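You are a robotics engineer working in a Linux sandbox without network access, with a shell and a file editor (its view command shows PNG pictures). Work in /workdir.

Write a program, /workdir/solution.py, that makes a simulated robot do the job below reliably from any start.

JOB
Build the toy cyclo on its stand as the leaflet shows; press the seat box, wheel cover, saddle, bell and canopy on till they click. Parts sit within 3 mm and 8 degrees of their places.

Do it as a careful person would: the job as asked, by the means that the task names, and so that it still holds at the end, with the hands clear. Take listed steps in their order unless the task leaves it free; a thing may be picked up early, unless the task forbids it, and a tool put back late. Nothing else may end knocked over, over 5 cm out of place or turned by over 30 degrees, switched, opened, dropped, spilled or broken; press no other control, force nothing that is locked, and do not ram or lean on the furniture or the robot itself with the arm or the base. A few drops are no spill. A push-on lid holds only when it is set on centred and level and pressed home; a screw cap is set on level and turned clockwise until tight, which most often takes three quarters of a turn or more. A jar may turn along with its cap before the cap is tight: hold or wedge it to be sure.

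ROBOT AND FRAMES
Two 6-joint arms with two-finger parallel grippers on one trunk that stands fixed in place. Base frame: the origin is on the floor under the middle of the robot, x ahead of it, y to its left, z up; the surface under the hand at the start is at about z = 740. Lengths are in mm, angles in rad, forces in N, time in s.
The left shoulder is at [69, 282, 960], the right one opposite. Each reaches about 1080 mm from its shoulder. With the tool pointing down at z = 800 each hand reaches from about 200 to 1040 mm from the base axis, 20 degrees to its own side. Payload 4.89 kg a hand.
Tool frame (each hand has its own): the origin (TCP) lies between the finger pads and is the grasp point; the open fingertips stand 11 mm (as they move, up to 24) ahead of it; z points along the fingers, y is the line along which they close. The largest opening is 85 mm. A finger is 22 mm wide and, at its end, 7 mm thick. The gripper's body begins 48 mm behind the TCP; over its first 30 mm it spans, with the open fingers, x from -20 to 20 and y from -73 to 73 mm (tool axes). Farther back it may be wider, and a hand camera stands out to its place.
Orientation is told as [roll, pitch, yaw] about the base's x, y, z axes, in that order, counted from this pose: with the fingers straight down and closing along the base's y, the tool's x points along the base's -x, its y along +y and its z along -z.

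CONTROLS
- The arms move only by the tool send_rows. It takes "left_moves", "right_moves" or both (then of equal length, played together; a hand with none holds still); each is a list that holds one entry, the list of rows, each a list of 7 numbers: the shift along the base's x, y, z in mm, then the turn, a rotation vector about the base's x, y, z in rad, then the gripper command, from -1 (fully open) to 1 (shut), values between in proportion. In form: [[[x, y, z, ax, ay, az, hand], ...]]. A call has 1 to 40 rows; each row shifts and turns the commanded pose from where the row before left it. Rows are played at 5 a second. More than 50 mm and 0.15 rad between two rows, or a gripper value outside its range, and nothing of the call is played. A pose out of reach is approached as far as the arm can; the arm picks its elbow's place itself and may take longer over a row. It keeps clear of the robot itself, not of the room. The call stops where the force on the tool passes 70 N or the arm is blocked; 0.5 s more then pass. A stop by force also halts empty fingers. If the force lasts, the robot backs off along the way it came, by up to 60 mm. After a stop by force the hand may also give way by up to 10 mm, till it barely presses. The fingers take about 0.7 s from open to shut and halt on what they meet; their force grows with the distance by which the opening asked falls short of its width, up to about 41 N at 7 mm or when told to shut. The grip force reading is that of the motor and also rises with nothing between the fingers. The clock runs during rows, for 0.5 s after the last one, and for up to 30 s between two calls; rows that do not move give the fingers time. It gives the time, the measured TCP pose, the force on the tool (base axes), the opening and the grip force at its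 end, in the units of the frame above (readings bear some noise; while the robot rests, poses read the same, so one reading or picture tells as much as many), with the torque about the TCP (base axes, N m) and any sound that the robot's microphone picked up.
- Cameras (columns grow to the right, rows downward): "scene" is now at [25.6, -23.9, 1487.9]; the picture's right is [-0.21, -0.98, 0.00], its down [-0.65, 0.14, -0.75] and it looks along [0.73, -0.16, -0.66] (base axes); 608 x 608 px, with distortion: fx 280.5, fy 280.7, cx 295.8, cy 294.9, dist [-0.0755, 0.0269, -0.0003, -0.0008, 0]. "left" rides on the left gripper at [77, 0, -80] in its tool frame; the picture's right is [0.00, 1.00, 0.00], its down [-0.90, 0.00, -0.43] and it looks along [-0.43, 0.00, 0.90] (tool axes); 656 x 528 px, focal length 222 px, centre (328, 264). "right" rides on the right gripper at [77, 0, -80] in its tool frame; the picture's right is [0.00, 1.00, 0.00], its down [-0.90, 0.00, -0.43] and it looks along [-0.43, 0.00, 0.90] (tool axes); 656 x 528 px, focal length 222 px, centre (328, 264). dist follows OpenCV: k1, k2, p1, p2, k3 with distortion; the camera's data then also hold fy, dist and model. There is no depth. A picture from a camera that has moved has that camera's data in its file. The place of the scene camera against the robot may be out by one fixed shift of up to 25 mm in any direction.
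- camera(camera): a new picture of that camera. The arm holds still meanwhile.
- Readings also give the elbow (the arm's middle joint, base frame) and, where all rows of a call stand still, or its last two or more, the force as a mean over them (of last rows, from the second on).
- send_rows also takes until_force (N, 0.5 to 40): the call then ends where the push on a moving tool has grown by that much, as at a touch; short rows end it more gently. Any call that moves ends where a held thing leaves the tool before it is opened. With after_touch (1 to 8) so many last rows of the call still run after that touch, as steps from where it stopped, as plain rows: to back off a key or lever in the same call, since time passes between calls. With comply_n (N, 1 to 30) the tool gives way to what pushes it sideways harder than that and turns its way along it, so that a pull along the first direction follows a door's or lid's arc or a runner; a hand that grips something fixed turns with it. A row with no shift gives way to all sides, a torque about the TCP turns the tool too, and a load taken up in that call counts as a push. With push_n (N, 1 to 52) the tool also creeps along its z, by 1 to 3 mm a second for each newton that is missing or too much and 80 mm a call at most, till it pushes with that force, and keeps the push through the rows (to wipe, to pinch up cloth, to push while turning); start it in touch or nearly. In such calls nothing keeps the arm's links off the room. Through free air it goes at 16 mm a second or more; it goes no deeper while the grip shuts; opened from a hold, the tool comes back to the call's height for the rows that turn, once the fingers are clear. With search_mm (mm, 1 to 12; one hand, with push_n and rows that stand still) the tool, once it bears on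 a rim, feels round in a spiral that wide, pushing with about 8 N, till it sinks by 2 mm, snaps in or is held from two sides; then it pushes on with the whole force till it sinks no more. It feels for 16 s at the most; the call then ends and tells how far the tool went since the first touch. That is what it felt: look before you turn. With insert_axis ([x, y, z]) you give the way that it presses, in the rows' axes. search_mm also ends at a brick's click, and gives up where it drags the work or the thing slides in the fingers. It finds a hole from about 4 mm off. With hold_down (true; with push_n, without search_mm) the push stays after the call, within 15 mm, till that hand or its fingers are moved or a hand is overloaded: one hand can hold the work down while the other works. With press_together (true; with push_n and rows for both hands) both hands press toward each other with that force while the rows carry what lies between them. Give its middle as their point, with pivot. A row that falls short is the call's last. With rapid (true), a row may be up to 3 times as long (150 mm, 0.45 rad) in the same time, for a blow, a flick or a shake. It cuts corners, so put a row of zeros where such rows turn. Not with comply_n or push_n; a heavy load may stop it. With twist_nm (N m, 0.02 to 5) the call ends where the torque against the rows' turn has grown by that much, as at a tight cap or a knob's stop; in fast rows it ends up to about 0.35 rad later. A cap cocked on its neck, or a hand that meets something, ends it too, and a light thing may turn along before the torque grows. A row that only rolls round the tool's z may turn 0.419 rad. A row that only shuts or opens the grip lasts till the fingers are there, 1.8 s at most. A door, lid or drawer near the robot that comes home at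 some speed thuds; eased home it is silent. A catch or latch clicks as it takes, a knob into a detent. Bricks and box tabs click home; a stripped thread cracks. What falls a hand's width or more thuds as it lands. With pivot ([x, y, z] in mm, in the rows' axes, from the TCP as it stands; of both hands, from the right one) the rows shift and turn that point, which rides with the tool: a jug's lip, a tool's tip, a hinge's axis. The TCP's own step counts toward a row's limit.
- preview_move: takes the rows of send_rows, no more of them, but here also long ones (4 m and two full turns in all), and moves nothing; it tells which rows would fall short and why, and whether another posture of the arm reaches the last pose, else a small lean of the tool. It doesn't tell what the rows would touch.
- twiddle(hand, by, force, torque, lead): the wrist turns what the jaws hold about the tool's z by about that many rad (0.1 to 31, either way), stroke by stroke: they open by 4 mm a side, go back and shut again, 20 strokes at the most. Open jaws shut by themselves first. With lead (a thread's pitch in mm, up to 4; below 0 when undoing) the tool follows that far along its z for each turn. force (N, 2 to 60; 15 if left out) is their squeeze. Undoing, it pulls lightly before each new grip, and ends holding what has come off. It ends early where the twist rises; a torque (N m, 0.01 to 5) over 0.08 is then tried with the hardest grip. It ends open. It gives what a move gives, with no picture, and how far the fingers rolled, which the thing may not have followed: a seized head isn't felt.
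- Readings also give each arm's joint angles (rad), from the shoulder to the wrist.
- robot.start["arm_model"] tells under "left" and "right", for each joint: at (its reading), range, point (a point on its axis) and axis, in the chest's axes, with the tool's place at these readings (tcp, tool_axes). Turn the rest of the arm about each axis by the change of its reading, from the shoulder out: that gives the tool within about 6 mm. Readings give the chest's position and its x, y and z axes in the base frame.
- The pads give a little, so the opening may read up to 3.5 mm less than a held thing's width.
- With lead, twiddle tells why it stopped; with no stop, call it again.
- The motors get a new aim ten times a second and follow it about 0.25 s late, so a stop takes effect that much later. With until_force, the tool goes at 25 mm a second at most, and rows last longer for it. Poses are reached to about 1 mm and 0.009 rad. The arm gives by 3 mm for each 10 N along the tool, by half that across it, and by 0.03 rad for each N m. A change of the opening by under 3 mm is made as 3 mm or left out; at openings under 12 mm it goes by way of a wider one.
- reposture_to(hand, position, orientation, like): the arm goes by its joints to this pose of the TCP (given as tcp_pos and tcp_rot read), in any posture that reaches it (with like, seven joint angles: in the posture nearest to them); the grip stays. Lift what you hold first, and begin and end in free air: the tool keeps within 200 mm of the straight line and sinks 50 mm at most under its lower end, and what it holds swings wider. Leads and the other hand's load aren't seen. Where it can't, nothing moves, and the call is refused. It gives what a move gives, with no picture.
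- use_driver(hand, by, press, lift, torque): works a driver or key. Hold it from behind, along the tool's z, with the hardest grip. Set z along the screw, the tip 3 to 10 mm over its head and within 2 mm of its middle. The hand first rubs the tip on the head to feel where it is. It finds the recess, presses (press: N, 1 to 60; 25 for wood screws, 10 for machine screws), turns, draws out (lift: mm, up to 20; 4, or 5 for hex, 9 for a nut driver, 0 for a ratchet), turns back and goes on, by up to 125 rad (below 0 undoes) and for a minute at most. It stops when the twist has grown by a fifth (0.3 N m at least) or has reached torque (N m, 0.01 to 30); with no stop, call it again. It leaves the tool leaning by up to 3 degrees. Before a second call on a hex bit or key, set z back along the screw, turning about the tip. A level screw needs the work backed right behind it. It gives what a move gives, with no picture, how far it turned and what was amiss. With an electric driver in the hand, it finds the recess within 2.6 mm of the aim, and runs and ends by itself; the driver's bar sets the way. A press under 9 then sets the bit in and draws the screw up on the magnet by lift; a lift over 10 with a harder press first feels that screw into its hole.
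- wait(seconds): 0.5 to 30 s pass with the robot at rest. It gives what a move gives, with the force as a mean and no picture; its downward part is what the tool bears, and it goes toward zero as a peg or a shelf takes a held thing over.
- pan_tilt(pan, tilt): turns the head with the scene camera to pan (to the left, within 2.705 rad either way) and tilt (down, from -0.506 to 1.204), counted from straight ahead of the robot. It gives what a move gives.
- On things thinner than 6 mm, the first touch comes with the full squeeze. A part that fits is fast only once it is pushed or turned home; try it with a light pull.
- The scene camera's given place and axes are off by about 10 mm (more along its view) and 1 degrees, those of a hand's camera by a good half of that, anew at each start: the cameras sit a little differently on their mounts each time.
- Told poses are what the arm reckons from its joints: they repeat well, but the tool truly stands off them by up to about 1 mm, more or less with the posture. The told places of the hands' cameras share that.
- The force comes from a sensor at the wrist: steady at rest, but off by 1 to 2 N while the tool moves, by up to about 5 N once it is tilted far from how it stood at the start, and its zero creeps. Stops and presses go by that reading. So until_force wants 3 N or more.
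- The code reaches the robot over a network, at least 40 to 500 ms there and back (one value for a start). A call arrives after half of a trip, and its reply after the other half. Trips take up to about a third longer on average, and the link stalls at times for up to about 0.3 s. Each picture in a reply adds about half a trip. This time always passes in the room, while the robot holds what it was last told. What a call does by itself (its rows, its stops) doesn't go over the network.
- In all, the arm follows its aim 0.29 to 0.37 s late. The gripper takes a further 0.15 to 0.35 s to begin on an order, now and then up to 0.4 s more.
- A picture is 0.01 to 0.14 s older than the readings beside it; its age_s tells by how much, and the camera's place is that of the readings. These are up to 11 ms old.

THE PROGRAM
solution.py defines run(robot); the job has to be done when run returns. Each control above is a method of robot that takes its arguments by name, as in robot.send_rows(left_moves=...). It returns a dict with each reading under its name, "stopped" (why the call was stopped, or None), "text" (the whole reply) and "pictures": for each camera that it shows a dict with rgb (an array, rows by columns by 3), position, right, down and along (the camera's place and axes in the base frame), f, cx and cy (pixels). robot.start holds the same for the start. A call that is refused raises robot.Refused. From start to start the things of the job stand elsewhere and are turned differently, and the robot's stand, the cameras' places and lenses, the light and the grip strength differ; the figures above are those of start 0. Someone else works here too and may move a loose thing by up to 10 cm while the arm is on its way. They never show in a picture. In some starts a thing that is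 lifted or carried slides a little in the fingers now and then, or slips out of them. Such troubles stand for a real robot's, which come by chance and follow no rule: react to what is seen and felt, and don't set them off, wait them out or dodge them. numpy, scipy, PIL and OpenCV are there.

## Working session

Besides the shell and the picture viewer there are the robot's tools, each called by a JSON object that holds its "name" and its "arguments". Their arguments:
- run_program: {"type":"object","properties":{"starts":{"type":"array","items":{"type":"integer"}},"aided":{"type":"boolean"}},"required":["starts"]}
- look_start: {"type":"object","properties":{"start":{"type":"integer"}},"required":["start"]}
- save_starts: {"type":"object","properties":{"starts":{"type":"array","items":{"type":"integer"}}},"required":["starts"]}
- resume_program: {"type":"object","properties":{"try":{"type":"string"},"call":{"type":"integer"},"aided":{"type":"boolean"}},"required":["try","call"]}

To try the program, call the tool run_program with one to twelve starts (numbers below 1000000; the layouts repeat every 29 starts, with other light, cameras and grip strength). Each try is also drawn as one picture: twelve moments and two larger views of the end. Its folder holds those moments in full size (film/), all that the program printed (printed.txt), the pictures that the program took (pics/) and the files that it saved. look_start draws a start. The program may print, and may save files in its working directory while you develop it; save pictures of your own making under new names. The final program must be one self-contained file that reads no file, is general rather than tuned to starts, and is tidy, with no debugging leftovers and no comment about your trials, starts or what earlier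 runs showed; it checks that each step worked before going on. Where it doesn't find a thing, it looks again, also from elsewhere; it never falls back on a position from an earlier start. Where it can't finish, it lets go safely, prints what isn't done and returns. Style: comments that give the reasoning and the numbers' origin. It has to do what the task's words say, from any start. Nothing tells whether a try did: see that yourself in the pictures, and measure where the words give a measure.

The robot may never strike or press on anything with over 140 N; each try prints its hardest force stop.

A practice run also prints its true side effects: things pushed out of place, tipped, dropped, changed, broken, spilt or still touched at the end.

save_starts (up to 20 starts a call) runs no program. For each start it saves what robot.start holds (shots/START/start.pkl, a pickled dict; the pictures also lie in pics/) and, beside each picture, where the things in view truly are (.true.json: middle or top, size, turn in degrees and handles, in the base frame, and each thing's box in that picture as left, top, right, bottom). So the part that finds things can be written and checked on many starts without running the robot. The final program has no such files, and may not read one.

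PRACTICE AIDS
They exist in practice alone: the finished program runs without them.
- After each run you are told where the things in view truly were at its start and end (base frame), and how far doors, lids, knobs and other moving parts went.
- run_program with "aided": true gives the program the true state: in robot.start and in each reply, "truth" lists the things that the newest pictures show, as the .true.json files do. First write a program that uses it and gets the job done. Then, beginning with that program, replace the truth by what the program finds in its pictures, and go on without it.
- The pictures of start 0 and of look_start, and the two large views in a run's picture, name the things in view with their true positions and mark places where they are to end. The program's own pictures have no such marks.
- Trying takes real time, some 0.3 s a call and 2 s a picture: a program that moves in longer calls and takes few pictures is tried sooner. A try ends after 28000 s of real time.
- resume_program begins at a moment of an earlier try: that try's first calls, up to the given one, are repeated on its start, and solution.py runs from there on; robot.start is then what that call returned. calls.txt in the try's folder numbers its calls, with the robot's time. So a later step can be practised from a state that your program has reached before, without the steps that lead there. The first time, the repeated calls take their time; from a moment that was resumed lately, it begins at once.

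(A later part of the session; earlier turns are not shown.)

```bash
cd /workdir && sed -n 760,1200p solution.py
```

```text
        stable = (hull.equations[:, :3] @ foot + hull.equations[:, 3]).max() < 0.01
        if name in ROUND:
            new = all(abs((apply(same, downs) - down) @ ROUND[name]).min() > 0.2 for same in SAME_AFTER[name])
        else:
            new = all(max(apply(same, downs) @ down) < 0.9 for same in SAME_AFTER[name])
        if stable and new:
            downs.append(down)
    return [on_table(name, pose(axes=swing_onto(down, -Z))) for down in downs]


def middles(shape, poses):
    return poses[:, :3, :3] @ shape.middle + poses[:, :3, 3]


def nudged(shape, poses, shifts, turns):
    """Many poses, each turned about the shape's middle and shifted."""
    moved = poses.copy()
    moved[:, :3, :3] = Rotation.from_rotvec(turns).as_matrix() @ poses[:, :3, :3]
    moved[:, :3, 3] += middles(shape, poses) + shifts - middles(shape, moved)
    return moved


def painted_area(canvases, shape, poses):
    """Per pose: the area (mm2, summed over the views) that it explains, and that which it shows."""
    if len(poses) > 300:  # by portions, to save memory
        return np.hstack([painted_area(canvases, shape, some) for some in np.array_split(poses, len(poses) // 300 + 1)])
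    points, paints, normals, areas = skin_in_sight(shape)
    explained, shown = np.zeros(len(poses)), np.zeros(len(poses))
    for canvas in canvases:
        T = inv(canvas.view.camera) @ poses
        local = points @ T[:, :3, :3].transpose(0, 2, 1) + T[:, None, :3, 3]
        way = -np.einsum("hi,hij->hj", middles(shape, T), T[:, :3, :3])
        at = canvas.view.pixels(local)
        inside = canvas.view.inside(at)
        column, row = np.moveaxis(np.where(inside[..., None], at / 2 + 0.5, 0).astype(int), -1, 0)
        k = row * canvas.columns + column
        distance = np.sqrt(dot(local, local))
        facing = np.maximum(way @ normals.T - dot(points - shape.middle, normals), 0) / distance
        area = areas[(way @ SIGHTS.T).argmax(1)] * facing * (inside & (distance < canvas.far[k]))
        explained += dot(area, canvas.gain[paints, k])
        shown += area.sum(1)
    return explained, shown


def first_guesses(canvases, shape, rests, count, tumbled):
    """Random poses that each put a skin point on the ray of a pixel with that point's paint."""
    points, paints, *_ = skin_in_sight(shape)
    guesses = [np.zeros((0, 4, 4))]
    for canvas, paint in itertools.product(canvases, np.unique(paints)):
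        pixels, own = np.flatnonzero(canvas.usable & (canvas.gain[paint] > 0.6)), points[paints == paint]
        n = min(int(count / len(canvases) * len(own) / len(points)) + 1, 30 * len(pixels))
        if n:
            T = nudged(shape, RANDOM.choice(rests, n), 0, RANDOM.uniform(0, 2 * np.pi, (n, 1)) * Z)
            if tumbled:  # leaning on something, or lying on it
                T = nudged(shape, T, RANDOM.exponential(30, (n, 1)) * Z, RANDOM.normal(0, 0.25, (n, 3)))
            rays = canvas.rays[RANDOM.choice(pixels, n)]
            point = np.einsum("hij,hj->hi", T[:, :3, :3], RANDOM.choice(own, n)) + T[:, :3, 3]
            T[:, :3, 3] += canvas.eye + rays * (point[:, 2:] - canvas.eye[2]) / rays[:, 2:] - point
            guesses.append(T)
    guesses = np.vstack(guesses)
    return guesses[in_area(middles(shape, guesses), WORK_AREA)]


def distinct(name, poses, scores, apart, count):
    """The indices of the best poses that differ from each other in place or by 25 degrees."""
    chosen, order, at = [], np.argsort(-scores), middles(SHAPES[name], poses)
    while len(order) and len(chosen) < count:
        best = order[0]
        chosen.append(best)
        order = order[(norm(at[order] - at[best]) > apart) | (likeness(name, poses[order], poses[best]).max(0) < 0.9)]
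    return chosen


def climb(canvases, shape, poses, steps, ways):
    """Improves each pose by random steps of falling size (mm)."""
    for step in np.repeat(steps, len(ways) - 3 or 1):
        change = step * RANDOM.normal(size=(10 * len(poses), len(ways))) @ ways
        change[::10] = 0
        tries = nudged(shape, np.repeat(poses, 10, axis=0), change[:, :3], change[:, 3:] * 1.5 / shape.radius)
        scores = painted_area(canvases, shape, tries)[0].reshape(-1, 10)
        poses = tries[10 * np.arange(len(poses)) + scores.argmax(1)]
    return poses, scores.max(1)


def search(canvases, name, rests, tumbled):
    """The few poses at which a thing explains most of the pictures."""
    shape, rests, ways = SHAPES[name], np.array(rests), ANY_WAY if tumbled else ON_TABLE
    poses = first_guesses(canvases, shape, rests, 1600 * min(len(rests), 3), tumbled)
    if not len(poses):
        return []
    reach = min(0.25 * shape.radius + 3, 30)
    poses = poses[distinct(name, poses, painted_area(canvases, shape, poses)[0], reach, 24)]
    poses, scores = climb(canvases, shape, poses, np.geomspace(reach, 3, 6), ways)
    # Most parts look much the same turned round, so the best place gets all turns and sides.
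    best = poses[scores.argmax()]
    if tumbled:
        turns = nudged(shape, np.tile(best, (24, 1, 1)), 0, Rotation.create_group("O").as_rotvec() @ best[:3, :3].T)
    else:
        rest = rests[(rests[:, 2, :3] @ best[2, :3]).argmax()]
        yaws = rotvec(best[:3, :3] @ rest[:3, :3].T)[2] + np.tile(np.arange(4) * np.pi / 2, len(rests))
        turns = nudged(shape, np.repeat(rests, 4, axis=0), apply(best, shape.middle) * (1, 1, 0), np.outer(yaws, Z))
    poses = np.vstack([poses[distinct(name, poses, scores, reach, 6)], turns])
    poses, scores = climb(canvases, shape, poses, np.geomspace(0.7 * reach, 0.7, 10), ways)
    least = scores.max() - 0.3 * abs(scores.max())
    return [poses[k] for k in distinct(name, poses, scores, reach, 6 if tumbled else 4) if scores[k] > least]


def search_between_pads(canvas, name, T, tool, down):
    """The few poses at which a part that may have slid from T in the fingers explains most of a picture."""
    shape, (x, y, z) = SHAPES[name], tool[:3, :3].T
    sunk = np.array([shifted(T, by * down) for by in np.arange(2, 26, 0.5)])  # farther, it would have left the pads
    turns = RANDOM.normal(0, 0.12, (600, 1)) * y
    shifts = RANDOM.uniform((-12, -6), (12, 26), (600, 2)) @ (np.cross(y, down), down)
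    shifts += np.cross(turns, apply(T, shape.middle) - tool[:3, 3])  # it turns about the pads
    poses = nudged(shape, np.tile(T, (600, 1, 1)), shifts, turns)
    poses = poses[distinct(name, poses, painted_area([canvas], shape, poses)[0], 5, 8)]
    ways = np.array([np.r_[x, 0, 0, 0], np.r_[z, 0, 0, 0], np.r_[0, 0, 0, 0.5 * y]])
    poses, scores = climb([canvas], shape, poses, np.geomspace(2.5, 0.5, 6), ways)
    sunk = sunk[distinct(name, sunk, painted_area([canvas], shape, sunk)[0], 3, 2)]
    return [*sunk, *poses[distinct(name, poses, scores, 4, 2)]]


def upright(T):
    return T[2, 2] > 0.9995


def floor_under(name, T, known):
    """How far above the table lies the surface under a thing's middle."""
    shape = SHAPES[name]
    points = np.vstack([apply(U, SHAPES[other].points) for other, U in known.items()])
    middle, reach = apply(T, shape.middle), 0.3 * shape.radius
    below = within(points, middle - (reach, reach, np.inf), middle + (reach, reach, 0))
    return below[:, 2].max(initial=TABLE_Z) - TABLE_Z


def loose_freedom(name, T, shift):
    """The freedom of a loose thing; unless it stands upright, its height and tilt are unsure too."""
    tilt, lift = (0.002, 0.2) if upright(T) or name == "bell" else (0.15, 2.0)
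    turn = min(2 * shift / SHAPES[name].radius, 0.3)
    return Freedom([name], (shift, shift, lift), (tilt, tilt, turn), pose(apply(T, SHAPES[name].middle)))


def misfit(name, T, known):
    """By how many mm a thing would sink into the table or into other things, or float above them."""
    shape = SHAPES[name]
    gaps = [clearance(shape.solids, T, apply(U, SHAPES[other].points)) for other, U in known.items()]
    return abs(min([apply(T, shape.corners)[:, 2].min() - TABLE_Z] + gaps))


def ends_swapped(views, name, T):
    """Above 0 where the pictures show a hole in the top of a part at T, or none in its underside."""
    evidence = 0
    for view, (z, inward) in itertools.product(views, ((0, 1), (2 * SHAPES[name].middle[2], -1))):
        rings = np.array([apply(T, np.insert(circle(0, 0, radius, 12), 2, z, 1)) for radius in (1, 2, 6)])
        if inward * unit(rings[0, 0] - view.camera[:3, 3]) @ T[:3, 2] > 0.45:
            brightness = sample(view.tints, view.project(rings))[..., 0]
            # A hole is darker than its rim by 0.85 to 1.4, the middle of a glossy top by up to 0.45.
            evidence += inward * (0.6 - np.median(brightness[2]) + brightness[:2].min())
    return evidence


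class Sighting(NamedTuple):
    pose: np.ndarray
    area: float  # that it explains, mm2
    paint_share: float  # of the area that it shows
    support: Support

    @property
    def plausible(self):
        """A thing shows 0.4 to 0.95 of its paint and 0.35 to 0.95 of its borders; by chance both stay under 0.3."""
        borders, share = self.support.borders, self.support.share
        return borders > 100 and share > 0.55 or borders > 15 and min(self.paint_share, share) > 0.22 and (
            share > 0.42 or self.paint_share + share > 0.9)


def sighting(canvases, name, known, T, freedom, reaches=(5, 4, 3, 2)):
    """Fits a thing from pose T on, and weighs the result."""
    for canvas in canvases:
        canvas.explain(known)
    poses, support = fit([canvas.view for canvas in canvases], {**known, name: T}, [freedom], reaches)
    explained, shown = np.ravel(painted_area(canvases, SHAPES[name], poses[name][None]))
    return Sighting(poses[name], explained, explained / max(shown, 1), support[name])


def find(canvases, name, known, rests, tumbled=False, expected=()):
    """The best sighting of a thing, or None. Of about equal ones the expected, or else an upright one, wins."""
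    for canvas in canvases:
        canvas.explain(known)
    askew = search(canvases, name, rests, True) if tumbled else []
    guesses = [*expected, *askew * (name != "bell")]  # the bell is too small to lean, and too glossy to show a tilt
    for floor in {0, *(floor_under(name, T, known) for T in askew[:1])}:
        for sides in (rests[:1], rests[1:]) if tumbled else [rests]:
            guesses += search(canvases, name, [shifted(T, floor * Z) for T in sides], False)
    found = [sighting(canvases, name, known, T, loose_freedom(name, T, 5)) for T in guesses]
    if not found:
        return None
    most_area, most_evidence = max(max(s.area for s in found), 1), max(max(s.support.evidence for s in found), 10)
    merits = [2 * s.area / most_area + s.support.evidence / most_evidence
              + (0.2 if k < len(expected) else 0.1 * upright(s.pose) - (s.support.borders < 10))
              - (0.1 * np.clip(misfit(name, s.pose, known) - 2, 0, 8) if tumbled else 0) for k, s in enumerate(found)]
    best = found[np.argmax(merits)]
    if tumbled and name in ALIKE_ENDS and ends_swapped([canvas.view for canvas in canvases], name, best.pose) > 0:
        T = turned(best.pose, np.pi * best.pose[:3, 0], apply(best.pose, SHAPES[name].middle))
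        return sighting(canvases, name, known, T, loose_freedom(name, T, 5))
    return best


# ----------------------------------------------------------------------------
# Arms
# ----------------------------------------------------------------------------

CAMERA_IN_TOOL = np.array([77.0, 0.0, -80.0])
FULL_OPENING = 85.0
LINK_RADIUS = 62.0
TRUNK_CORNER = np.array([240, np.inf, 950])  # behind and below this, the wrist would meet the robot's body
SAFE_Z = TABLE_Z + 320  # the fingertips pass 40 mm above the leaflet


def fingertip(opening):
    """How far the tips stand ahead of the TCP: 11 to 24 mm, swung on links of 57 mm."""
    return 11 + 0.935 * (np.sqrt(57.15 ** 2 - (opening / 2 - 4.9) ** 2) - 43.05)


@functools.cache
def hand_solids(opening, with_body=True):
    """The gripper in the tool's axes; its own camera sees only the fingers and the palm."""
    half, tip, share = opening / 2, fingertip(opening), opening / FULL_OPENING
    knuckle_y, knuckle_z = 55 + 8 * share, -67 - 21 * share
    links = np.array([(half + 0.5, tip - 38), (half + 13, tip - 37), (half + 30, tip - 44), (half + 33, tip - 50),
                      (knuckle_y + 7, knuckle_z), (knuckle_y, knuckle_z - 8), (30, -97), (6, -80)])
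    links = links[ConvexHull(links).vertices]
    solids = [prism([(21, -48), (40, -80), (38, -100), (-38, -100), (-40, -80), (-21, -48)], 0, -22, 22, "hand")]
    for side in (1, -1):
        solids += [box(-11, 11, side * half, side * (half + 7), tip - 38, tip, "hand"),
                   box(-8, 8, side * (half + 7), side * (half + 12.5), tip - 40, tip - 6, "hand"),
                   prism(links * (side, 1), 0, -19.5, 19.5, "hand")]
    if with_body:  # wrist, camera and the connector opposite it
        solids += [rod(2, 0, 0, 41, -210, -92, "hand", sides=10), box(38, 101, -16, 16, -126, -78, "hand"),
                   box(-63, -30, -18, 18, -122, -80, "hand")]
    return solids


def straightened(tool, angle):
    """The tool turned toward pointing straight down, by that angle at the most."""
    return turned(tool, min(angle, np.arccos(min(-tool[2, 2], 1))) * unit(np.cross(Z, tool[:3, 2])), tool[:3, 3])


def line(A, B, step=40.0):
    """Poses on the straight way from A to B, one for each row; a row may turn by 0.15 rad."""
    distance, angle = gap(A, B)
    count = int(max(distance / step, angle / 0.13)) + 1
    return [between(A, B, k / count) for k in range(1, count + 1)]


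@functools.cache
def hand_in_view(opening):
    """What the hand hides from its camera, with a millimetre to spare."""
    solids = []
    for s in hand_solids(opening, False):
        grown = s.corners + np.sign(s.corners - s.middle) * (1.0, 0.5, 1.0)
        solids.append(Solid(*np.split(grown, 2), "hand"))
    return Shape(solids, step=10)


class Trouble(Exception):
    """A step didn't work."""


class OutOfReach(Trouble):
    """An arm fell short of its rows."""


class Arm:
    """One arm: its readings, its kinematics and plain moves."""

    def __init__(self, robot, side, sounds):
        self.robot, self.side, self.sounds = robot, side, sounds
        model = robot.start["arm_model"][side]
        point, axis = np.array(model["point"]), np.array(model["axis"])
        flat = np.eye(3) - np.outer(axis[1], axis[1])
        wrist = point[5] + axis[5] * ((point[6] - point[5]) @ axis[5])
        self.base = point[0] + robot.start["chest position"]
        self.outside = np.sign(self.base[1])
        self.sense = np.sign(axis[0][2])  # the left arm mirrors the right
        self.upper, self.fore = norm((point[3] - point[1]) @ flat), norm((point[4] - point[3]) @ flat)
        self.link, self.offset = norm((wrist - point[4]) @ flat), (wrist - point[0]) @ axis[1]
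        self.tool_length = norm(model["tcp"] - wrist)
        # Stay clear of the joints' stops, and of a stretched elbow or wrist, where the arm is unsteady.
        self.limits = np.delete(model["range"], 2, 0) + (0.08, -0.08)
        # The arm meets itself with the elbow bent by 2.77 rad, or the wrist turned aside by 2.55.
        self.limits[2], self.limits[4] = (0.35, 2.7), (0.5, 2.48)
        self.home = pose((400, self.outside * 490, SAFE_Z), TOOL_DOWN)
        self.parked_twin = cKDTree(self.skeleton(self.home) * (1, -1, 1))
        self.mount = np.eye(4)
        self.grip = -1.0
        self.read(robot.start)

    def listen(self, reply):
        self.sounds += re.findall("snap|pop|thud", str(reply.get("heard")).replace("click", "snap"))
        return reply

    def read(self, reply):
        turn = Rotation.from_euler("xyz", reply[f"{self.side}_tcp_rot"]).as_matrix()
        self.tool = pose(reply[f"{self.side}_tcp_pos"], turn @ TOOL_DOWN)
        self.opening = reply[f"{self.side}_grip_width"]
        return self.listen(reply)

    def joints(self, T, slack=0.0):
        """The joint angles (elbow up) for a pose of the tool; None if out of reach."""
        ahead = T[:3, 2]
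        wrist = T[:3, 3] - self.tool_length * ahead - self.base
        span = np.hypot(wrist[0], wrist[1])
        if span < abs(self.offset) + 60:
            return None
        pan = np.arctan2(wrist[1], wrist[0]) - np.arcsin(self.offset / span)
        outward, sideways = rot(pan * Z).T[:2]
        link = unit(np.cross(ahead, sideways))
        root = wrist - self.link * link
        if (root + self.base < TRUNK_CORNER - 200 * slack).all():
            return None
        r, z = root @ np.c_[outward, Z]
        cosine = (r * r + z * z - self.upper ** 2 - self.fore ** 2) / (2 * self.upper * self.fore)
        if abs(cosine) >= 1 + 0.1 * slack:
            return None
        cosine = np.clip(cosine, -1, 1)
        elbow = np.arccos(cosine)
        shoulder = np.arctan2(r, z) - np.arctan2(self.fore * np.sin(elbow), self.upper + self.fore * cosine)
        roll = np.arctan2(link @ T[:3, 1], -link @ T[:3, 0])
        q = np.array([self.sense * pan, shoulder, elbow, shoulder + elbow + np.arctan2(link[2], link @ outward),
                      np.arccos(np.clip(self.sense * ahead @ sideways, -1, 1)), self.sense * roll])
        return q if (q > self.limits[:, 0] - slack).all() and (q < self.limits[:, 1] + slack).all() else None

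    def is_cramped(self, T):
        """Whether the elbow or the wrist is bent so far that the arm nearly meets itself."""
        return (self.joints(T, slack=0.4) > self.limits[:, 1] + 0.05)[[2, 4]].any()

    def posture(self, q):
        """The tool's pose at joint angles q, and the corners of the arm's line from shoulder to wrist."""
        pan = rot(self.sense * q[0] * Z)
        bent = pan @ rot((q[1] + q[2] - q[3]) * Y)
        aside = self.offset * pan[:, 1]
        links = [aside, self.upper * pan @ rot(q[1] * Y) @ Z, -aside, self.fore * pan @ rot((q[1] + q[2]) * Y) @ Z,
                 aside, self.link * bent[:, 0]]
        corners = self.base + np.cumsum(links, axis=0)
        axes = bent @ rot(self.sense * (np.pi / 2 - q[4]) * X) @ TOOL_DOWN @ rot(self.sense * q[5] * Z)
        return pose(corners[-1] + self.tool_length * axes[:, 2], axes), corners

    def spine(self, T):
        """Points along the arm as far as the hand's root; the links lie within LINK_RADIUS of them."""
        q = self.joints(T, slack=0.4)
        if q is None:
            return None
        corners = np.vstack([self.posture(q)[1], apply(T, -170 * Z)])
        return np.vstack([np.linspace(a, b, int(norm(b - a) / 45) + 2) for a, b in itertools.pairwise(corners)])

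    def skeleton(self, T):
        return np.vstack([self.spine(T), apply(T, [CAMERA_IN_TOOL, -60 * Z, 0 * Z])])

    def passes(self, T, other, spare=10):
        """Whether the arm at T keeps clear of the other one, given as a tree of its skeleton."""
        return other.query(self.skeleton(T))[0].min() > 2 * LINK_RADIUS + spare

    def swing(self, A, B):
        """Poses from A to B with all joints turning evenly, which keeps them within their ranges."""
        a, b = self.joints(A, slack=0.4), self.joints(B, slack=0.4)
        coarse = [self.posture(q)[0] for q in np.linspace(a, b, 9)]
        count = int(8 * max(max(np.divide(gap(*pair), (42, 0.13))) for pair in itertools.pairwise(coarse))) + 1
        return [self.posture(q)[0] for q in np.linspace(a, b, count + 1)[1:]]

    def send(self, rows, **options):
        """Plays rows; tells whether they ended at the touch that was asked for."""
        rows = [[*map(float, row), self.grip] for row in rows]
        try:
            reply = self.read(self.robot.send_rows(**{f"{self.side}_moves": [rows]}, **options))
        except self.robot.Refused as refusal:
            raise Trouble(str(refusal)) from refusal
        stopped = reply["stopped"]
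        if stopped and ("until_force" not in options or "left the tool" in stopped):
            raise Trouble(stopped)
        if short := re.search(f"{self.side} hand out of reach.*", reply["text"]):
            raise OutOfReach(short.group())
        return bool(stopped)

    def follow(self, poses, **options):
        rows = [np.r_[B[:3, 3] - A[:3, 3], rotvec(B[:3, :3] @ A[:3, :3].T)]
                for A, B in itertools.pairwise([self.tool] + poses)]
        return any(self.send(rows[first:first + 40], **options) for first in range(0, len(rows), 40))

    def move(self, T, step=40.0, **options):
        return self.follow(line(self.tool, T, step), **options)

    def bear_down(self, force, **options):
        """Pushes straight down, however the tool is tilted; a slanting push would lever parts off."""
        self.send(np.zeros((4, 6)), push_n=force, insert_axis=[0, 0, -1], **options)

    def set_opening(self, opening):
        self.grip = float(np.clip(1 - 2 * opening / FULL_OPENING, -1, 1))
        self.send(np.zeros((2, 6)))

    def look(self):
        view = View(self.listen(self.robot.camera(camera=self.side))["pictures"][self.side], self.side)
        view.mount, view.hand = self.mount, [(hand_in_view(round(self.opening)), self.tool)]
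        return view


# ----------------------------------------------------------------------------
# Planning grasps and ways
# ----------------------------------------------------------------------------

def across_disc(y, diameter, bites):
    """Pinches on a disc's rim, for when it has fallen on its side."""
    return [((0, y, 0), rot(k * 30 * DEG * Y) @ X, diameter, bites, 2) for k in range(6)]


# Per part, the pairs of faces that the pads can take: a point between them, the closing axis,
# the width, how far the fingertips may reach past that point (best first), and a cost.
PINCHES = {
    "frame": [((55, 0, 8), Y, 21.8, (4, 0), 0), ((20, 0, 8), Y, 53.8, (4, 0), 1), ((105, 0, 8), Y, 21.8, (4,), 4),
              ((77.5, 0, 8), Z, 15.9, (8, 2), 4), ((2, 0, 8), Z, 15.9, (-8,), 4)],
    "single wheel": [((0, 0, 0), Y, 9.3, (-16, -23, -28), 0)] + across_disc(0, 79.8, (4, 1)),
    "pedal crank": [((0, 0, 0), Y, 36, (-3, -5.5, -7.5), 0)]
                   + across_disc(15, 27.8, (3,)) + across_disc(-15, 27.8, (3,)),
    "front wheel pair": [pinch for y in (50, -50)
                         for pinch in [((0, y, 0), Y, 9.3, (-16, -23, -28), 0)] + across_disc(y, 79.8, (4,))],
    "seat box": [((0, 0, 14), Y, 53.6, (4, -2, -7), 0), ((0, 0, 14), X, 67.6, (4, -2, -7), 0.2)],
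    "wheel cover": [((0, 0, 22), Y, 46.8, (8, 0, -8), 0), ((0, 0, 21.2), Z, 42.5, (4, -4), 3)]
                   + [((x, 0, 13), Y, 46.8, (8,), 2) for x in (28, -28)],
    "footrest": [((0, 0, 8), Y, 53.6, (4, 0), 0), ((-14, 0, 26), Y, 53.6, (11, 5), 1.5), ((0, 0, 8), X, 31.8, (4,), 2)]
                + [((-17.4, y, 29), unit(np.array((0.93, 0, 0.37))), 5.8, (6, 2), 3) for y in (0, 17, -17)],
    "saddle": [((-2.2, 0, 62), X, 43.2, (9, 4, 1), 0), ((0, 0, 7), X, 37.8, (4, 1), 0.3),
               ((0, 0, 7), Y, 19.8, (4, 1), 0.3), ((0, 0, 33), X, 10, (5,), 2), ((0, 0, 33), Y, 10, (5,), 2)],
    "seat pad": [((0, 0, 8.5), axis, 49.6, (4.5, 0, -5), 0) for axis in (Y, X)],
    "handlebar": [((0, 0, 74), X, 19.8, (12, 4), 0)] + [((0, 0, z), axis, 19.8, (8, 4, 0), cost)
                                                      for axis in (X, Y) for z, cost in ((45, 1), (20, 2))],
    "bell": [((0, 0, z), rot(k * 30 * DEG * Z) @ Y, 17.9, bites, cost)
             for k in range(6) for z, bites, cost in ((7, (4.5, 2), 0), (10, (3, 1), 0.5))],
    "backrest": [((0, 0, 65), Y, 53.8, (12, 4, 0, -4), 0), ((0, 0, 73), X, 13.8, (6,), 0.5),
                 ((0, 0, 40), Y, 53.8, (4, 0, -4), 1), ((-2.5, 0, 44), X, 18.7, (4, -10), 2)],
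    "canopy": [((30, 0, 9.5), Y, 53.8, (6, 2, -4), 0), ((0, 0, 9.5), Y, 53.8, (6, 2, -4), 2),
               ((-28, 0, 9.5), Y, 53.8, (6, 2, -4), 4), ((34, 0, 9.5), Z, 19, (4, -10), 3)],
}
```

```bash
cd /workdir && sed -n 1200,1700p solution.py
```

```text
}
STEEPEST_TILT = 62 * DEG  # beyond this the wrist meets the table
STEEPEST_LEAN = 35 * DEG  # of the closing axis out of the level
FINAL_TILT_WEIGHT = 3  # seen aslant, a held part's lean is unsure by degrees, and then it binds on its pegs
TALLEST = 90.0  # of the loose parts
LOOK_BACK = 70.0  # from this far a part lies in the middle of the hand's picture
SLIDE = 24.0  # a part that slides farther than this in the fingers leaves them
LEANS = (0.6, 0.94)  # of the angle of balance; the second is for what would else need a turn of over 120 degrees
PLAY = (10, 7, 5, 3.5, 2.5)  # by how much each open finger may stand off the part, best first


class Grasp(NamedTuple):
    tool: np.ndarray  # in the part's axes
    width: float
    cost: float
    rough: bool = False  # then the part may turn as the fingers shut


class Stop(NamedTuple):
    """An arm with a grasp at one pose of the part."""
    part: np.ndarray
    opening: float
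    out: np.ndarray  # the way that the open hand comes and goes
    cost: float


class Hop(NamedTuple):
    """One carry of a part: to its place (final), or to the table for another grasp."""
    arm: Arm
    grasp: Grasp
    start: Stop
    end: Stop
    final: bool
    cost: float


@functools.cache
def grasps(name):
    """Each pinch from all round; set off sideways, a tilted pad gets deeper with its corner."""
    found = []
    for point, axis, width, bites, cost in PINCHES[name]:
        for angle, (rank, bite), aside in itertools.product(np.arange(48) * 7.5 * DEG, enumerate(bites), (0, 6, -6)):
            ahead = rot(angle * axis) @ (-Z if abs(axis[2]) < 0.01 else Y)
            for y in (axis, -axis):
                axes = np.c_[np.cross(y, ahead), y, ahead]
                tool = pose(point + axes @ (aside, 0, bite - fingertip(width)), axes)
                found.append(Grasp(tool, width, cost + 0.4 * rank + 0.1 * abs(aside)))
    return found


def rough_grasps(name, T):
    """Pinches from about above on whatever sticks out of a part that lies askew or hemmed in."""
    shape, found = SHAPES[name], []
    for yaw, lean in itertools.product(np.arange(24) * 15 * DEG, (0 * X, 0.5 * Y, -0.5 * Y, 0.35 * X, -0.35 * X)):
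        axes = T[:3, :3].T @ rot(yaw * Z) @ rot(lean) @ TOOL_DOWN
        points, weight_at = shape.points @ axes, shape.weight_at @ axes
        for x in np.arange(points[:, 0].min() - 4, points[:, 0].max() + 5, 5):
            band = points[abs(points[:, 0] - x) < 11]
            for bite in (6, 9, 13, 20, 30) if len(band) else ():
                tip = band[:, 2].min() + bite
                taken = band[band[:, 2] < tip]
                low, high = taken[:, 1].min(), taken[:, 1].max()
                # Both pads have to bear well within their rims and face to face, or they squeeze the part out.
                inner = taken[(abs(taken[:, 0] - x) < 8.5) & (taken[:, 2] < tip - 2.5)]
                a, b = inner[inner[:, 1] < low + 0.6], inner[inner[:, 1] > high - 0.6]
                if len(a) and len(b) and 5 < (width := high - low) < FULL_OPENING - 8:
                    if (slant := norm((a.mean(0) - b.mean(0))[::2]) / width) < 0.5:
                        tool = pose(axes @ (x, (low + high) / 2, tip - fingertip(width)), axes)
                        found.append(Grasp(tool, width, 4 * slant + 12 / bite + abs(x - weight_at[0]) / 15, True))
    return found


def way_out(tool):
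    """The most upward direction in which open fingers slide off what lies between them."""
    return unit(Z - tool[2, 1] * tool[:3, 1])


def tilt_cost(tools, widths):
    """A tool that points straight down is best; endless if it tilts too far or a fingertip meets the table."""
    x, y, z, height = np.moveaxis(tools[..., 2, :], -1, 0)
    lowest = height + fingertip(widths) * z - 11 * np.abs(x) - (widths / 2 + 7) * np.abs(y)
    tilt = np.arccos(np.clip(-z, -1, 1))
    usable = (tilt < STEEPEST_TILT) & (np.abs(y) < np.sin(STEEPEST_LEAN)) & (lowest > TABLE_Z + 1.8)
    return np.where(usable, (tilt / (35 * DEG)) ** 2 + tilt / (60 * DEG), np.inf)


def leaning(name, rest, share):
    """Poses on an edge, tilted by a share of the angle of balance, from which a part falls back to rest."""
    shape, poses = SHAPES[name], []
    level = next((axis for axis in rest[:3, :3].T if abs(axis[2]) < 0.1), X)
    for axis in [rot(k * np.pi / 2 * Z) @ level for k in range(4)]:
        tilted = [turned(rest, k * DEG * axis, apply(rest, shape.middle)) for k in range(90)]
        tilted = [shifted(T, (TABLE_Z - apply(T, shape.corners)[:, 2].min()) * Z) for T in tilted]
        balanced = np.argmax(np.diff([apply(T, shape.weight_at)[2] for T in tilted[10:]]) < 0) + 10
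        poses.append(tilted[int(share * balanced)])
    return poses


class Room:
    """What the arms have to keep clear of: the table, the things on it, and the wall behind."""

    def __init__(self, poses):
        self.points = np.asfortranarray(np.vstack([apply(T, SHAPES[name].points) for name, T in poses.items()]))
        self.tree, self.stops = cKDTree(self.points), {}
        self.wall = apply(poses["leaflet"], SHAPES["leaflet"].corners)[:, 0].max() + 30  # it stands before the wall

    def clearance(self, solids, T):
        """From the things and the wall, and from the table."""
        corners = apply(T, np.vstack([s.corners for s in solids]))
        near = within(self.points, corners.min(0) - 30, corners.max(0) + 30)
        return min(clearance(solids, T, near), self.wall - corners[:, 0].max()), corners[:, 2].min() - TABLE_Z

    def has_room_for(self, arm, T, spare=8):
        spine = arm.spine(T)
        return (spine is not None and self.tree.query(spine, distance_upper_bound=100)[0].min() > LINK_RADIUS + 8
                and spine[:, 2].min() > TABLE_Z + LINK_RADIUS + spare and spine[:, 0].max() < self.wall - LINK_RADIUS)

    def rise(self, name, part):
        """How far above this pose a part is clear of everything, even if it slides in the fingers."""
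        clear = (up for up in range(16, 110, 3) if min(self.clearance(SHAPES[name].solids, shifted(part, up * Z))) > 11)
        return next(clear, 110) + SLIDE - 11

    def sidestep(self, load):
        """The level shift after which a held part has a free way up; it may have fallen under something."""
        bodies = (SHAPES[load.name].solids, load.pose), (hand_solids(round(load.arm.opening)), load.arm.tool)

        def free(by):
            return min(self.clearance(solids, shifted(T, by + 2 * Z))[0] for solids, T in bodies)

        least = min(free(0), 2) - 0.5
        steps = [length * rot(k * 30 * DEG * Z) @ X for length in (6, 12, 20, 30, 45) for k in range(12)]
        for by in [0 * X] + steps if least > -1.5 else ():  # else it sits on its pegs
            if (all(free(k / 5 * by) > least for k in range(6))
                    and all(free(by + up * Z) > 1.5 for up in range(4, 110, 5))):
                return by
        return 0 * X

    def stop(self, arm, name, grasp, part):
        """How and at what cost an arm can take or leave a part there; None if it can't."""
        tool = part @ grasp.tool
        across = max(-arm.outside * tool[1, 3], 0)  # into the other arm's half, where that one waits
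        if across > 330 or arm.joints(tool) is None or across and not arm.passes(tool, arm.parked_twin, 40):
            return None
        shut, own = hand_solids(round(grasp.width)), apply(part, SHAPES[name].points)
        things, table = self.clearance(shut, tool)
        # A closer look may tilt the hand by 5 degrees more, which takes the wrist 22 mm nearer the table.
        if min(things, table) < 1.2 or clearance(shut, tool, own) < -0.6 or not self.has_room_for(arm, tool, 26):
            return None
        # From above if that will do; else, as under the handlebar's bar, along the fingers.
        for out in [way_out(tool)] + [-tool[:3, 2]] * int(tool[2, 2] > -0.95):
            options = []
            for play in PLAY if arm.joints(shifted(tool, LOOK_BACK * out)) is not None else ():
                opening = min(grasp.width + 2 * play, FULL_OPENING)
                hand, free = hand_solids(round(opening)), min(things + 2, play + 1)
                for up in (0, 12, 25, 45, 70, 110):
                    T = shifted(tool, up * out)
                    free = min(free, self.clearance(hand, T)[0], clearance(hand, T, own, play) + 1)
                    if free < 1.2:
                        break
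                else:
                    options.append((free, opening))
                    if free >= min(things + 2, play):
                        break
            if options:
                free, opening = max(options)
                return Stop(part, opening, out, 5 / free + across / 400)
        return None

    def best_hop(self, arms, name, start, ends, worst=np.inf, final=False, tried=(), rough=False):
        """The cheapest carry from start to one of the ends, trying the least tilted grasps first."""
        options = rough_grasps(name, start) if rough else grasps(name)
        if not ends or not options:
            return None
        tools, widths, costs, _ = map(np.array, zip(*options))
        for grasp in tried:  # lest a carry be repeated in vain, those within 25 degrees of it cost more
            costs += 0.7 * ((tools[:, :3, :3] * grasp.tool[:3, :3]).sum((1, 2)) > 2.8)
        costs = (tilt_cost(start @ tools, widths) + costs
                 + (FINAL_TILT_WEIGHT if final else 1) * np.array([tilt_cost(end @ tools, widths) for end in ends]))
        best = None
        for e, g in zip(*np.unravel_index(costs.argsort(None), costs.shape)):
            if costs[e, g] + 0.9 >= worst:  # each stop adds at least 0.45 for its clearance
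                break
            for arm in arms:
                stops = []
                for part in (start, ends[e]):
                    # A part's turned likenesses share their stops.
                    key = arm.side, options[g].width, (np.round(np.r_[part @ tools[g], part[2:]], 3) + 0).tobytes()
                    if key not in self.stops and all(stops):
                        self.stops[key] = self.stop(arm, name, options[g], part)
                    stops.append(self.stops.get(key) and self.stops[key]._replace(part=part))
                if all(stops) and (cost := costs[e, g] + stops[0].cost + stops[1].cost) < worst:
                    best, worst = Hop(arm, options[g], *stops, final, cost), cost
        return best

    def way(self, arm, goal, other, load=None):
        """Poses up, across and down to a goal, as low as is safe; None if there is no way.

        load is a held shape with its pose in the tool's axes.
        """
        hand, start = hand_solids(round(arm.opening)), arm.tool
        beside = cKDTree(other.skeleton(other.tool))

        def clear(T, margin):
            free = self.clearance(hand, T) + (self.clearance(load[0].solids, T @ load[1]) if load else ())
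            return min(free) >= margin and self.has_room_for(arm, T) and not arm.is_cramped(T) and arm.passes(T, beside)

        def raised(T, height):
            """Above T; if the arm can't reach there, nearer the shoulder, farther from it, or less tilted."""
            inward = unit((arm.base - T[:3, 3]) * (1, 1, 0))
            above = (shifted(straightened(T, angle), (height - T[2, 3]) * Z + pull * inward)
                     for angle in (0, 0.2, 0.4) for pull in (*range(0, 161, 20), -20, -40))
            return next((U for U in above if arm.joints(U, slack=0.03) is not None), None)

        # The empty hand passes above all that someone may have moved; a load stays low, lest it fall far.
        lowest = max(start[2, 3], goal[2, 3], 0 if load else TABLE_Z + TALLEST + 40)
        margin = SLIDE + 6 if load else 22
        wedged = not clear(start, 0.5)  # then straight up is the way out in any case
        for height in np.arange(lowest, TABLE_Z + 420, 20):
            a, b = raised(start, height), raised(goal, height)
            if a is None or b is None:
                continue
            across, up, down = arm.swing(a, b), line(start, a, 30), line(b, goal, 30)
            ends = down if wedged else up + down
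            if all(clear(T, margin) for T in [a] + across) and all(clear(T, 0.5) for T in ends):
                return up + across + down
        return None


# ----------------------------------------------------------------------------
# The job
# ----------------------------------------------------------------------------

# x, y and forward pitch of the survey's pictures; each sees about 480 mm along x and 1000 along y.
SURVEY = {"left": [(520, 100, 0), (760, 100, 0.2), (760, 380, 0.2), (520, 380, 0)],
          "right": [(520, -170, 0), (760, -170, 0.2), (760, -480, 0.2), (520, -480, 0)]}
SURVEY_OFFSETS = ((0, 0), (-60, -50), (40, 50))  # what one survey misses, the next sees from elsewhere
# Plainly coloured things first: what is known can't be mistaken for the next thing.
SEARCH_ORDER = ("leaflet", "loaded rack", "frame", "wheel cover", "seat pad", "canopy", "handlebar",
                "backrest", "seat box", "saddle", "footrest", "bell")
MOUNT_SHIFT, MOUNT_TURN = (4, 4, 8), 0.012  # how far a hand camera may sit from its told place
REGRASP_COST = 1.5  # as bad as a tilt of 35 degrees
DANGLE = 40.0  # a part that is held anyhow may hang this much lower than it seems
ENTRY = PEG_HEIGHT + 3  # a part this far above its place is just clear of the pegs
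LANDING = 9.2  # this far above its place rests a part that has missed its pegs or its grooves
CLICK_TRAVEL = 0.8  # a push fit rests about this far above its place till it clicks
PUSHES = (8, 12, 16, 22, 30, 40, 52)  # N; push fits take 5 to 45
# N that hold the cyclo's front down, 127 or 110 mm before the rear post, against 52 N at 56 mm behind it.
COUNTERHOLDS = {"seat box": 30, "canopy": 36}
FORK_WIDTH, COVER_WIDTH = 39.8, 46.8  # of the cyclo's rear, without and with the wheel cover
REAR_LIFTED = 3.1 * DEG  # the frame's tilt when it rests on top of the stand's rear peg
BACKREST_TOE = np.array([22.1, 0, 44])  # the foot's front edge, over which the canopy's weight tips it
ATTEMPTS = 30  # steps for one part; one that has fallen on its back takes up to six


class Defeat(Exception):
    """The job can't be finished."""


class Load:
    """The part in a hand."""

    def __init__(self, name, hop, T):
        self.name, self.hop, self.arm, self.width = name, hop, hop.arm, hop.arm.opening
        # The pads centre the part and turn it square to them; it keeps only its place in their plane.
        off = inv(self.arm.tool) @ T @ hop.grasp.tool
        self.settled = pose(off[:3, 3] * (1, 0, 1), rot(rotvec(off) * Y)) @ inv(hop.grasp.tool)
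        self.grip = self.settled  # its pose in the tool's axes: as last measured, and as it lay before that
        self.rough = hop.grasp.rough  # then it isn't known how it hangs
        self.has_slid = False
        self.recognised = True

    @property
    def pose(self):
        return self.arm.tool @ self.grip

    @property
    def has_slipped(self):
        return self.arm.opening < max(self.width - 4, 1)

    def check(self):
        if self.has_slipped:
            raise Trouble(f"the {self.name} has slipped from its grasp")

    def move(self, T, **options):
        touched = self.arm.move(T @ inv(self.grip), **options)
        self.check()
        return touched

    def correct_height(self, by):
        """One picture tells little of a slide along its line of sight; a height that was felt tells the rest."""
        sight = apply(self.grip, SHAPES[self.name].middle) - CAMERA_IN_TOOL
        rise = min(self.arm.tool[2, :3] @ sight, -0.5 * norm(sight))
        self.grip = self.settled = shifted(self.grip, sight * by / rise)


class Job:
    def __init__(self, robot):
        self.sounds = []  # heard during the present step
        self.arms = [Arm(robot, side, self.sounds) for side in ("left", "right")]
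        self.poses = {}  # of all that is known
        self.table = None  # the sides of an area that surely is table
        self.load = None
        self.placed = []  # the parts that sit in their places
        self.clicked = []
        self.suspects = []  # clicked parts of which one has popped off again, the likeliest first
        self.presses = dict.fromkeys(CLICKING, 0)
        self.doubtful = False  # whether the cyclo is due for an inspection
        self.sagging = None  # the canopy's pose while it hangs forward
        self.lost = {}  # parts that have strayed: where each was last, and whether it has fallen
        self.reachable = {}  # the poses at which loose parts were last checked for being hemmed in
        self.tried = {name: [] for name in PLACES}  # grasps
        self.leeway = 1  # for a part's pose before the grasp, in units of 3 mm and 0.1 rad
        self.put_back = dict.fromkeys(PLACES, 0)  # how often, for not being recognised in the fingers

    def other(self, arm):
        return self.arms[arm is self.arms[0]]

    def arm_for(self, point):
        """The nearer hand of those that reach a point from straight above."""
        tools = [pose(point + up * Z, TOOL_DOWN) for up in (20, 130)]
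        able = [arm for arm in self.arms if all(arm.joints(T) is not None for T in tools)]
        return min(able or self.arms, key=lambda arm: norm(arm.tool[:3, 3] - point))

    def without(self, name):
        return {other: T for other, T in self.poses.items() if other != name}

    def room(self, without=None):
        return Room(self.without(without))

    def place(self, name):
        return self.poses["stand"] @ pose(CYCLO_ON_STAND + PLACES[name], AXLE_AT_REST if name in IN_RACK else np.eye(3))

    def in_rack(self, name):
        return name in IN_RACK and offset(name, self.poses[name], self.poses["rack"] @ IN_RACK[name])[0] < 8

    def freedom(self, name, shift):
        """How a thing may differ from its pose; one in the rack can slide and turn on its axle."""
        T = self.poses[name]
        if name in self.placed:
            return Freedom([name], 1.5, 0.03, pose(apply(T, SHAPES[name].middle)))
        if self.in_rack(name):
            return Freedom([name], (0.7, 2, 0.7), (0.01, 0.05, 0.02), T)
        return loose_freedom(name, T, shift)

    # ---- Moving ------------------------------------------------------------

    def travel(self, arm, goal):
        load = self.load if self.load and self.load.arm is arm else None
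        way = self.room(load and load.name).way(arm, goal, self.other(arm), load and (SHAPES[load.name], load.grip))
        if way is None:
            raise Trouble(f"no free way for the {arm.side} arm")
        if load:  # at half speed, so that a part that slips out doesn't fly or roll far
            way = [T for A, B in itertools.pairwise([arm.tool] + way) for T in (between(A, B, 0.5), B)]
        try:
            arm.follow(way)
        except OutOfReach:  # less tilted, the hand is farther from the arm and the body, and gets away next time
            arm.move(straightened(arm.tool, 0.25))
            raise
        if load:
            load.check()

    def park(self, arm):
        if gap(arm.tool, arm.home)[0] > 20:
            self.travel(arm, arm.home)

    def look_at(self, arm, point, distance, yaw):
        """A picture of a point, from straight above if the arm reaches there, else from nearer the shoulder."""
        outward = unit((point - arm.base) * (1, 1, 0))
        room = self.room()
        for pitch, more in itertools.product((0, 0.25, 0.5, 0.75), (0, 60)):
            axes = rot(pitch * np.cross(outward, Z)) @ rot(yaw * Z) @ TOOL_DOWN
            T = pose(point + axes @ (40, 0, -distance - more), axes)  # aslant, so that the sides show too
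            if (arm.joints(T) is not None and room.clearance(hand_solids(round(arm.opening)), T)[0] > 15
                    and room.way(arm, T, self.other(arm))):
                self.travel(arm, T)
                return [arm.look()]
        return []

    def look_round(self, point, distance, yaws):
        """Pictures of a point from several sides, by the nearer hand."""
        arm = min(self.arms, key=lambda a: norm(a.base - point))
        self.park(self.other(arm))
        arm.set_opening(FULL_OPENING)
        return [view for yaw in yaws for view in self.look_at(arm, point, distance, yaw)]

    # ---- Looking -----------------------------------------------------------

    def survey(self, by):
        """Pictures of the whole table, taken above all that can stand on it."""
        views = []
        for arm in self.arms[::-1]:
            arm.move(pose((460, arm.outside * 490, SAFE_Z), TOOL_DOWN))
        for arm in self.arms:
            for x, y, pitch in SURVEY[arm.side]:
                arm.move(pose((x + by[0], y + by[1], SAFE_Z), rot(-pitch * Y) @ TOOL_DOWN))
                views.append(arm.look())
        return views

    def canvases(self, views):
        return [Canvas(view, self.poses) for view in views]

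    def calibrate(self, views, names, reaches):
        """Fits the cameras' mounts together with the named things."""
        for view in views:
            view.mount = next(arm.mount for arm in self.arms if arm.side == view.side)
        mounts = [Freedom([view for view in views if view.side == arm.side], MOUNT_SHIFT, MOUNT_TURN)
                  for arm in self.arms]
        self.poses.update(fit(views, {name: self.poses[name] for name in names},
                              mounts + [self.freedom(name, 8) for name in names], reaches)[0])
        for arm, mount in zip(self.arms, mounts):
            arm.mount = arm.mount @ mount.motion

    def recognise(self, canvases, name, fallen=False, least=0.0):
        """Searches pictures for a thing, first in the ways in which it is likely to lie; tells whether it was found.

        least is the share of its borders that has to show.
        """
        rests, expected = resting_poses(name), []
        if name not in PLACES:
            trials = [(rests[:1], False)] * 2  # the search is a random one
        elif fallen:  # it may even have fallen into place
            trials = [(rests, True)]
            expected = [self.place(name)] + ([self.poses["rack"] @ IN_RACK[name]] if name in IN_RACK else [])
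        else:  # only the saddle is laid out on its side
            trials = [(rests[:1], False), (rests, False)][name == "saddle":]
        for sides, tumbled in trials:
            seen = find(canvases, name, self.without(name), sides, tumbled, expected)
            if seen and seen.plausible and seen.support.share >= least:
                if name == "loaded rack":
                    self.poses.update({"rack": seen.pose} | {part: seen.pose @ T for part, T in IN_RACK.items()})
                else:
                    self.poses[name] = seen.pose
                return True
        return False

    def take_stock(self):
        """Finds everything, and measures how the hand cameras truly sit."""
        missing = list(SEARCH_ORDER)
        for by in SURVEY_OFFSETS:
            views = self.survey(by)
            if "stand" not in self.poses:
                # The stand is large enough to be found before the cameras are calibrated.
                seen = find(self.canvases(views), "stand", {}, resting_poses("stand")[:1])
                if not seen:
                    continue
                self.poses["stand"] = seen.pose
                self.calibrate(views, ["stand"], (14, 9, 5, 3))
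            canvases = self.canvases(views)
            if not self.recognise(canvases, "stand"):
                del self.poses["stand"]
                continue
            for least in (0.5, 0):  # clear sightings first, lest one wooden part be taken for another
                missing = [name for name in missing if not self.recognise(canvases, name, least=least)]
            if not missing:
                break
        if not {"stand", "leaflet", "rack"} <= set(self.poses):
            raise Defeat("the stand, the rack or the leaflet isn't to be seen")
        self.table = ConvexHull(self.room().points[:, :2]).equations
        # Only pictures with the hand turned tell a shifted camera from a shifted table.
        middle = apply(self.poses["stand"], SHAPES["stand"].middle)
        for arm in self.arms[::-1]:
            self.park(self.other(arm))
            for yaw in (1.5, -1.5):
                views += self.look_at(arm, middle, 130, yaw)
        self.calibrate(views, [name for name in self.poses if name != "leaflet"], (10, 6, 3, 2))

    def lose(self, name, fallen):
        self.lost[name] = apply(self.poses.pop(name), SHAPES[name].middle), fallen
        if name in self.placed:
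            self.placed.remove(name)

    def take_roll(self, canvases, names, fallen):
        """Counts as lost those of the named parts that show neither their borders nor their paints; gives them."""
        views = [canvas.view for canvas in canvases]
        support = fit(views, self.poses, [self.freedom(name, 2.5) for name in names], (6, 4, 2))[1] if names else {}
        doubted = {name: sighting(canvases, name, self.without(name), self.poses[name], self.freedom(name, 2.5))
                   for name in names if support[name].share < 0.33 and support[name].borders > 30}
        gone = [name for name, seen in doubted.items() if seen.paint_share < 0.25]
        for name in gone:
            self.lose(name, fallen)
        return gone

    def near(self, point, reach):
        return [name for name in PLACES if name in self.poses and norm(self.poses[name][:3, 3] - point) < reach]

    def seek_at(self, name, point, fallen):
        """Looks closely for a part round a point; tells whether it was found."""
        spot = np.r_[point[:2], TABLE_Z + 20]
        canvases = self.canvases(self.look_round(spot, 190, (1.4, 0, -1.4)))
        if not (canvases and self.recognise(canvases, name, fallen)):
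            return False
        self.lost.pop(name, None)
        if fallen:  # it may have knocked others over
            spared = {name} | {"canopy"} & set(self.placed)  # which may sag, and is looked at in the end
            self.take_roll(canvases, [other for other in self.near(spot, 200) if other not in spared], True)
        if fallen and name in ALIKE_ENDS:  # how it lies shows only from near by
            middle = apply(self.poses[name], SHAPES[name].middle)
            if canvases := self.canvases(self.look_round(middle, 50, (-1.4, 0, 1.4))):
                for canvas in canvases:
                    canvas.narrow_to(middle, SHAPES[name].radius + 15)
                self.recognise(canvases, name, True)
```

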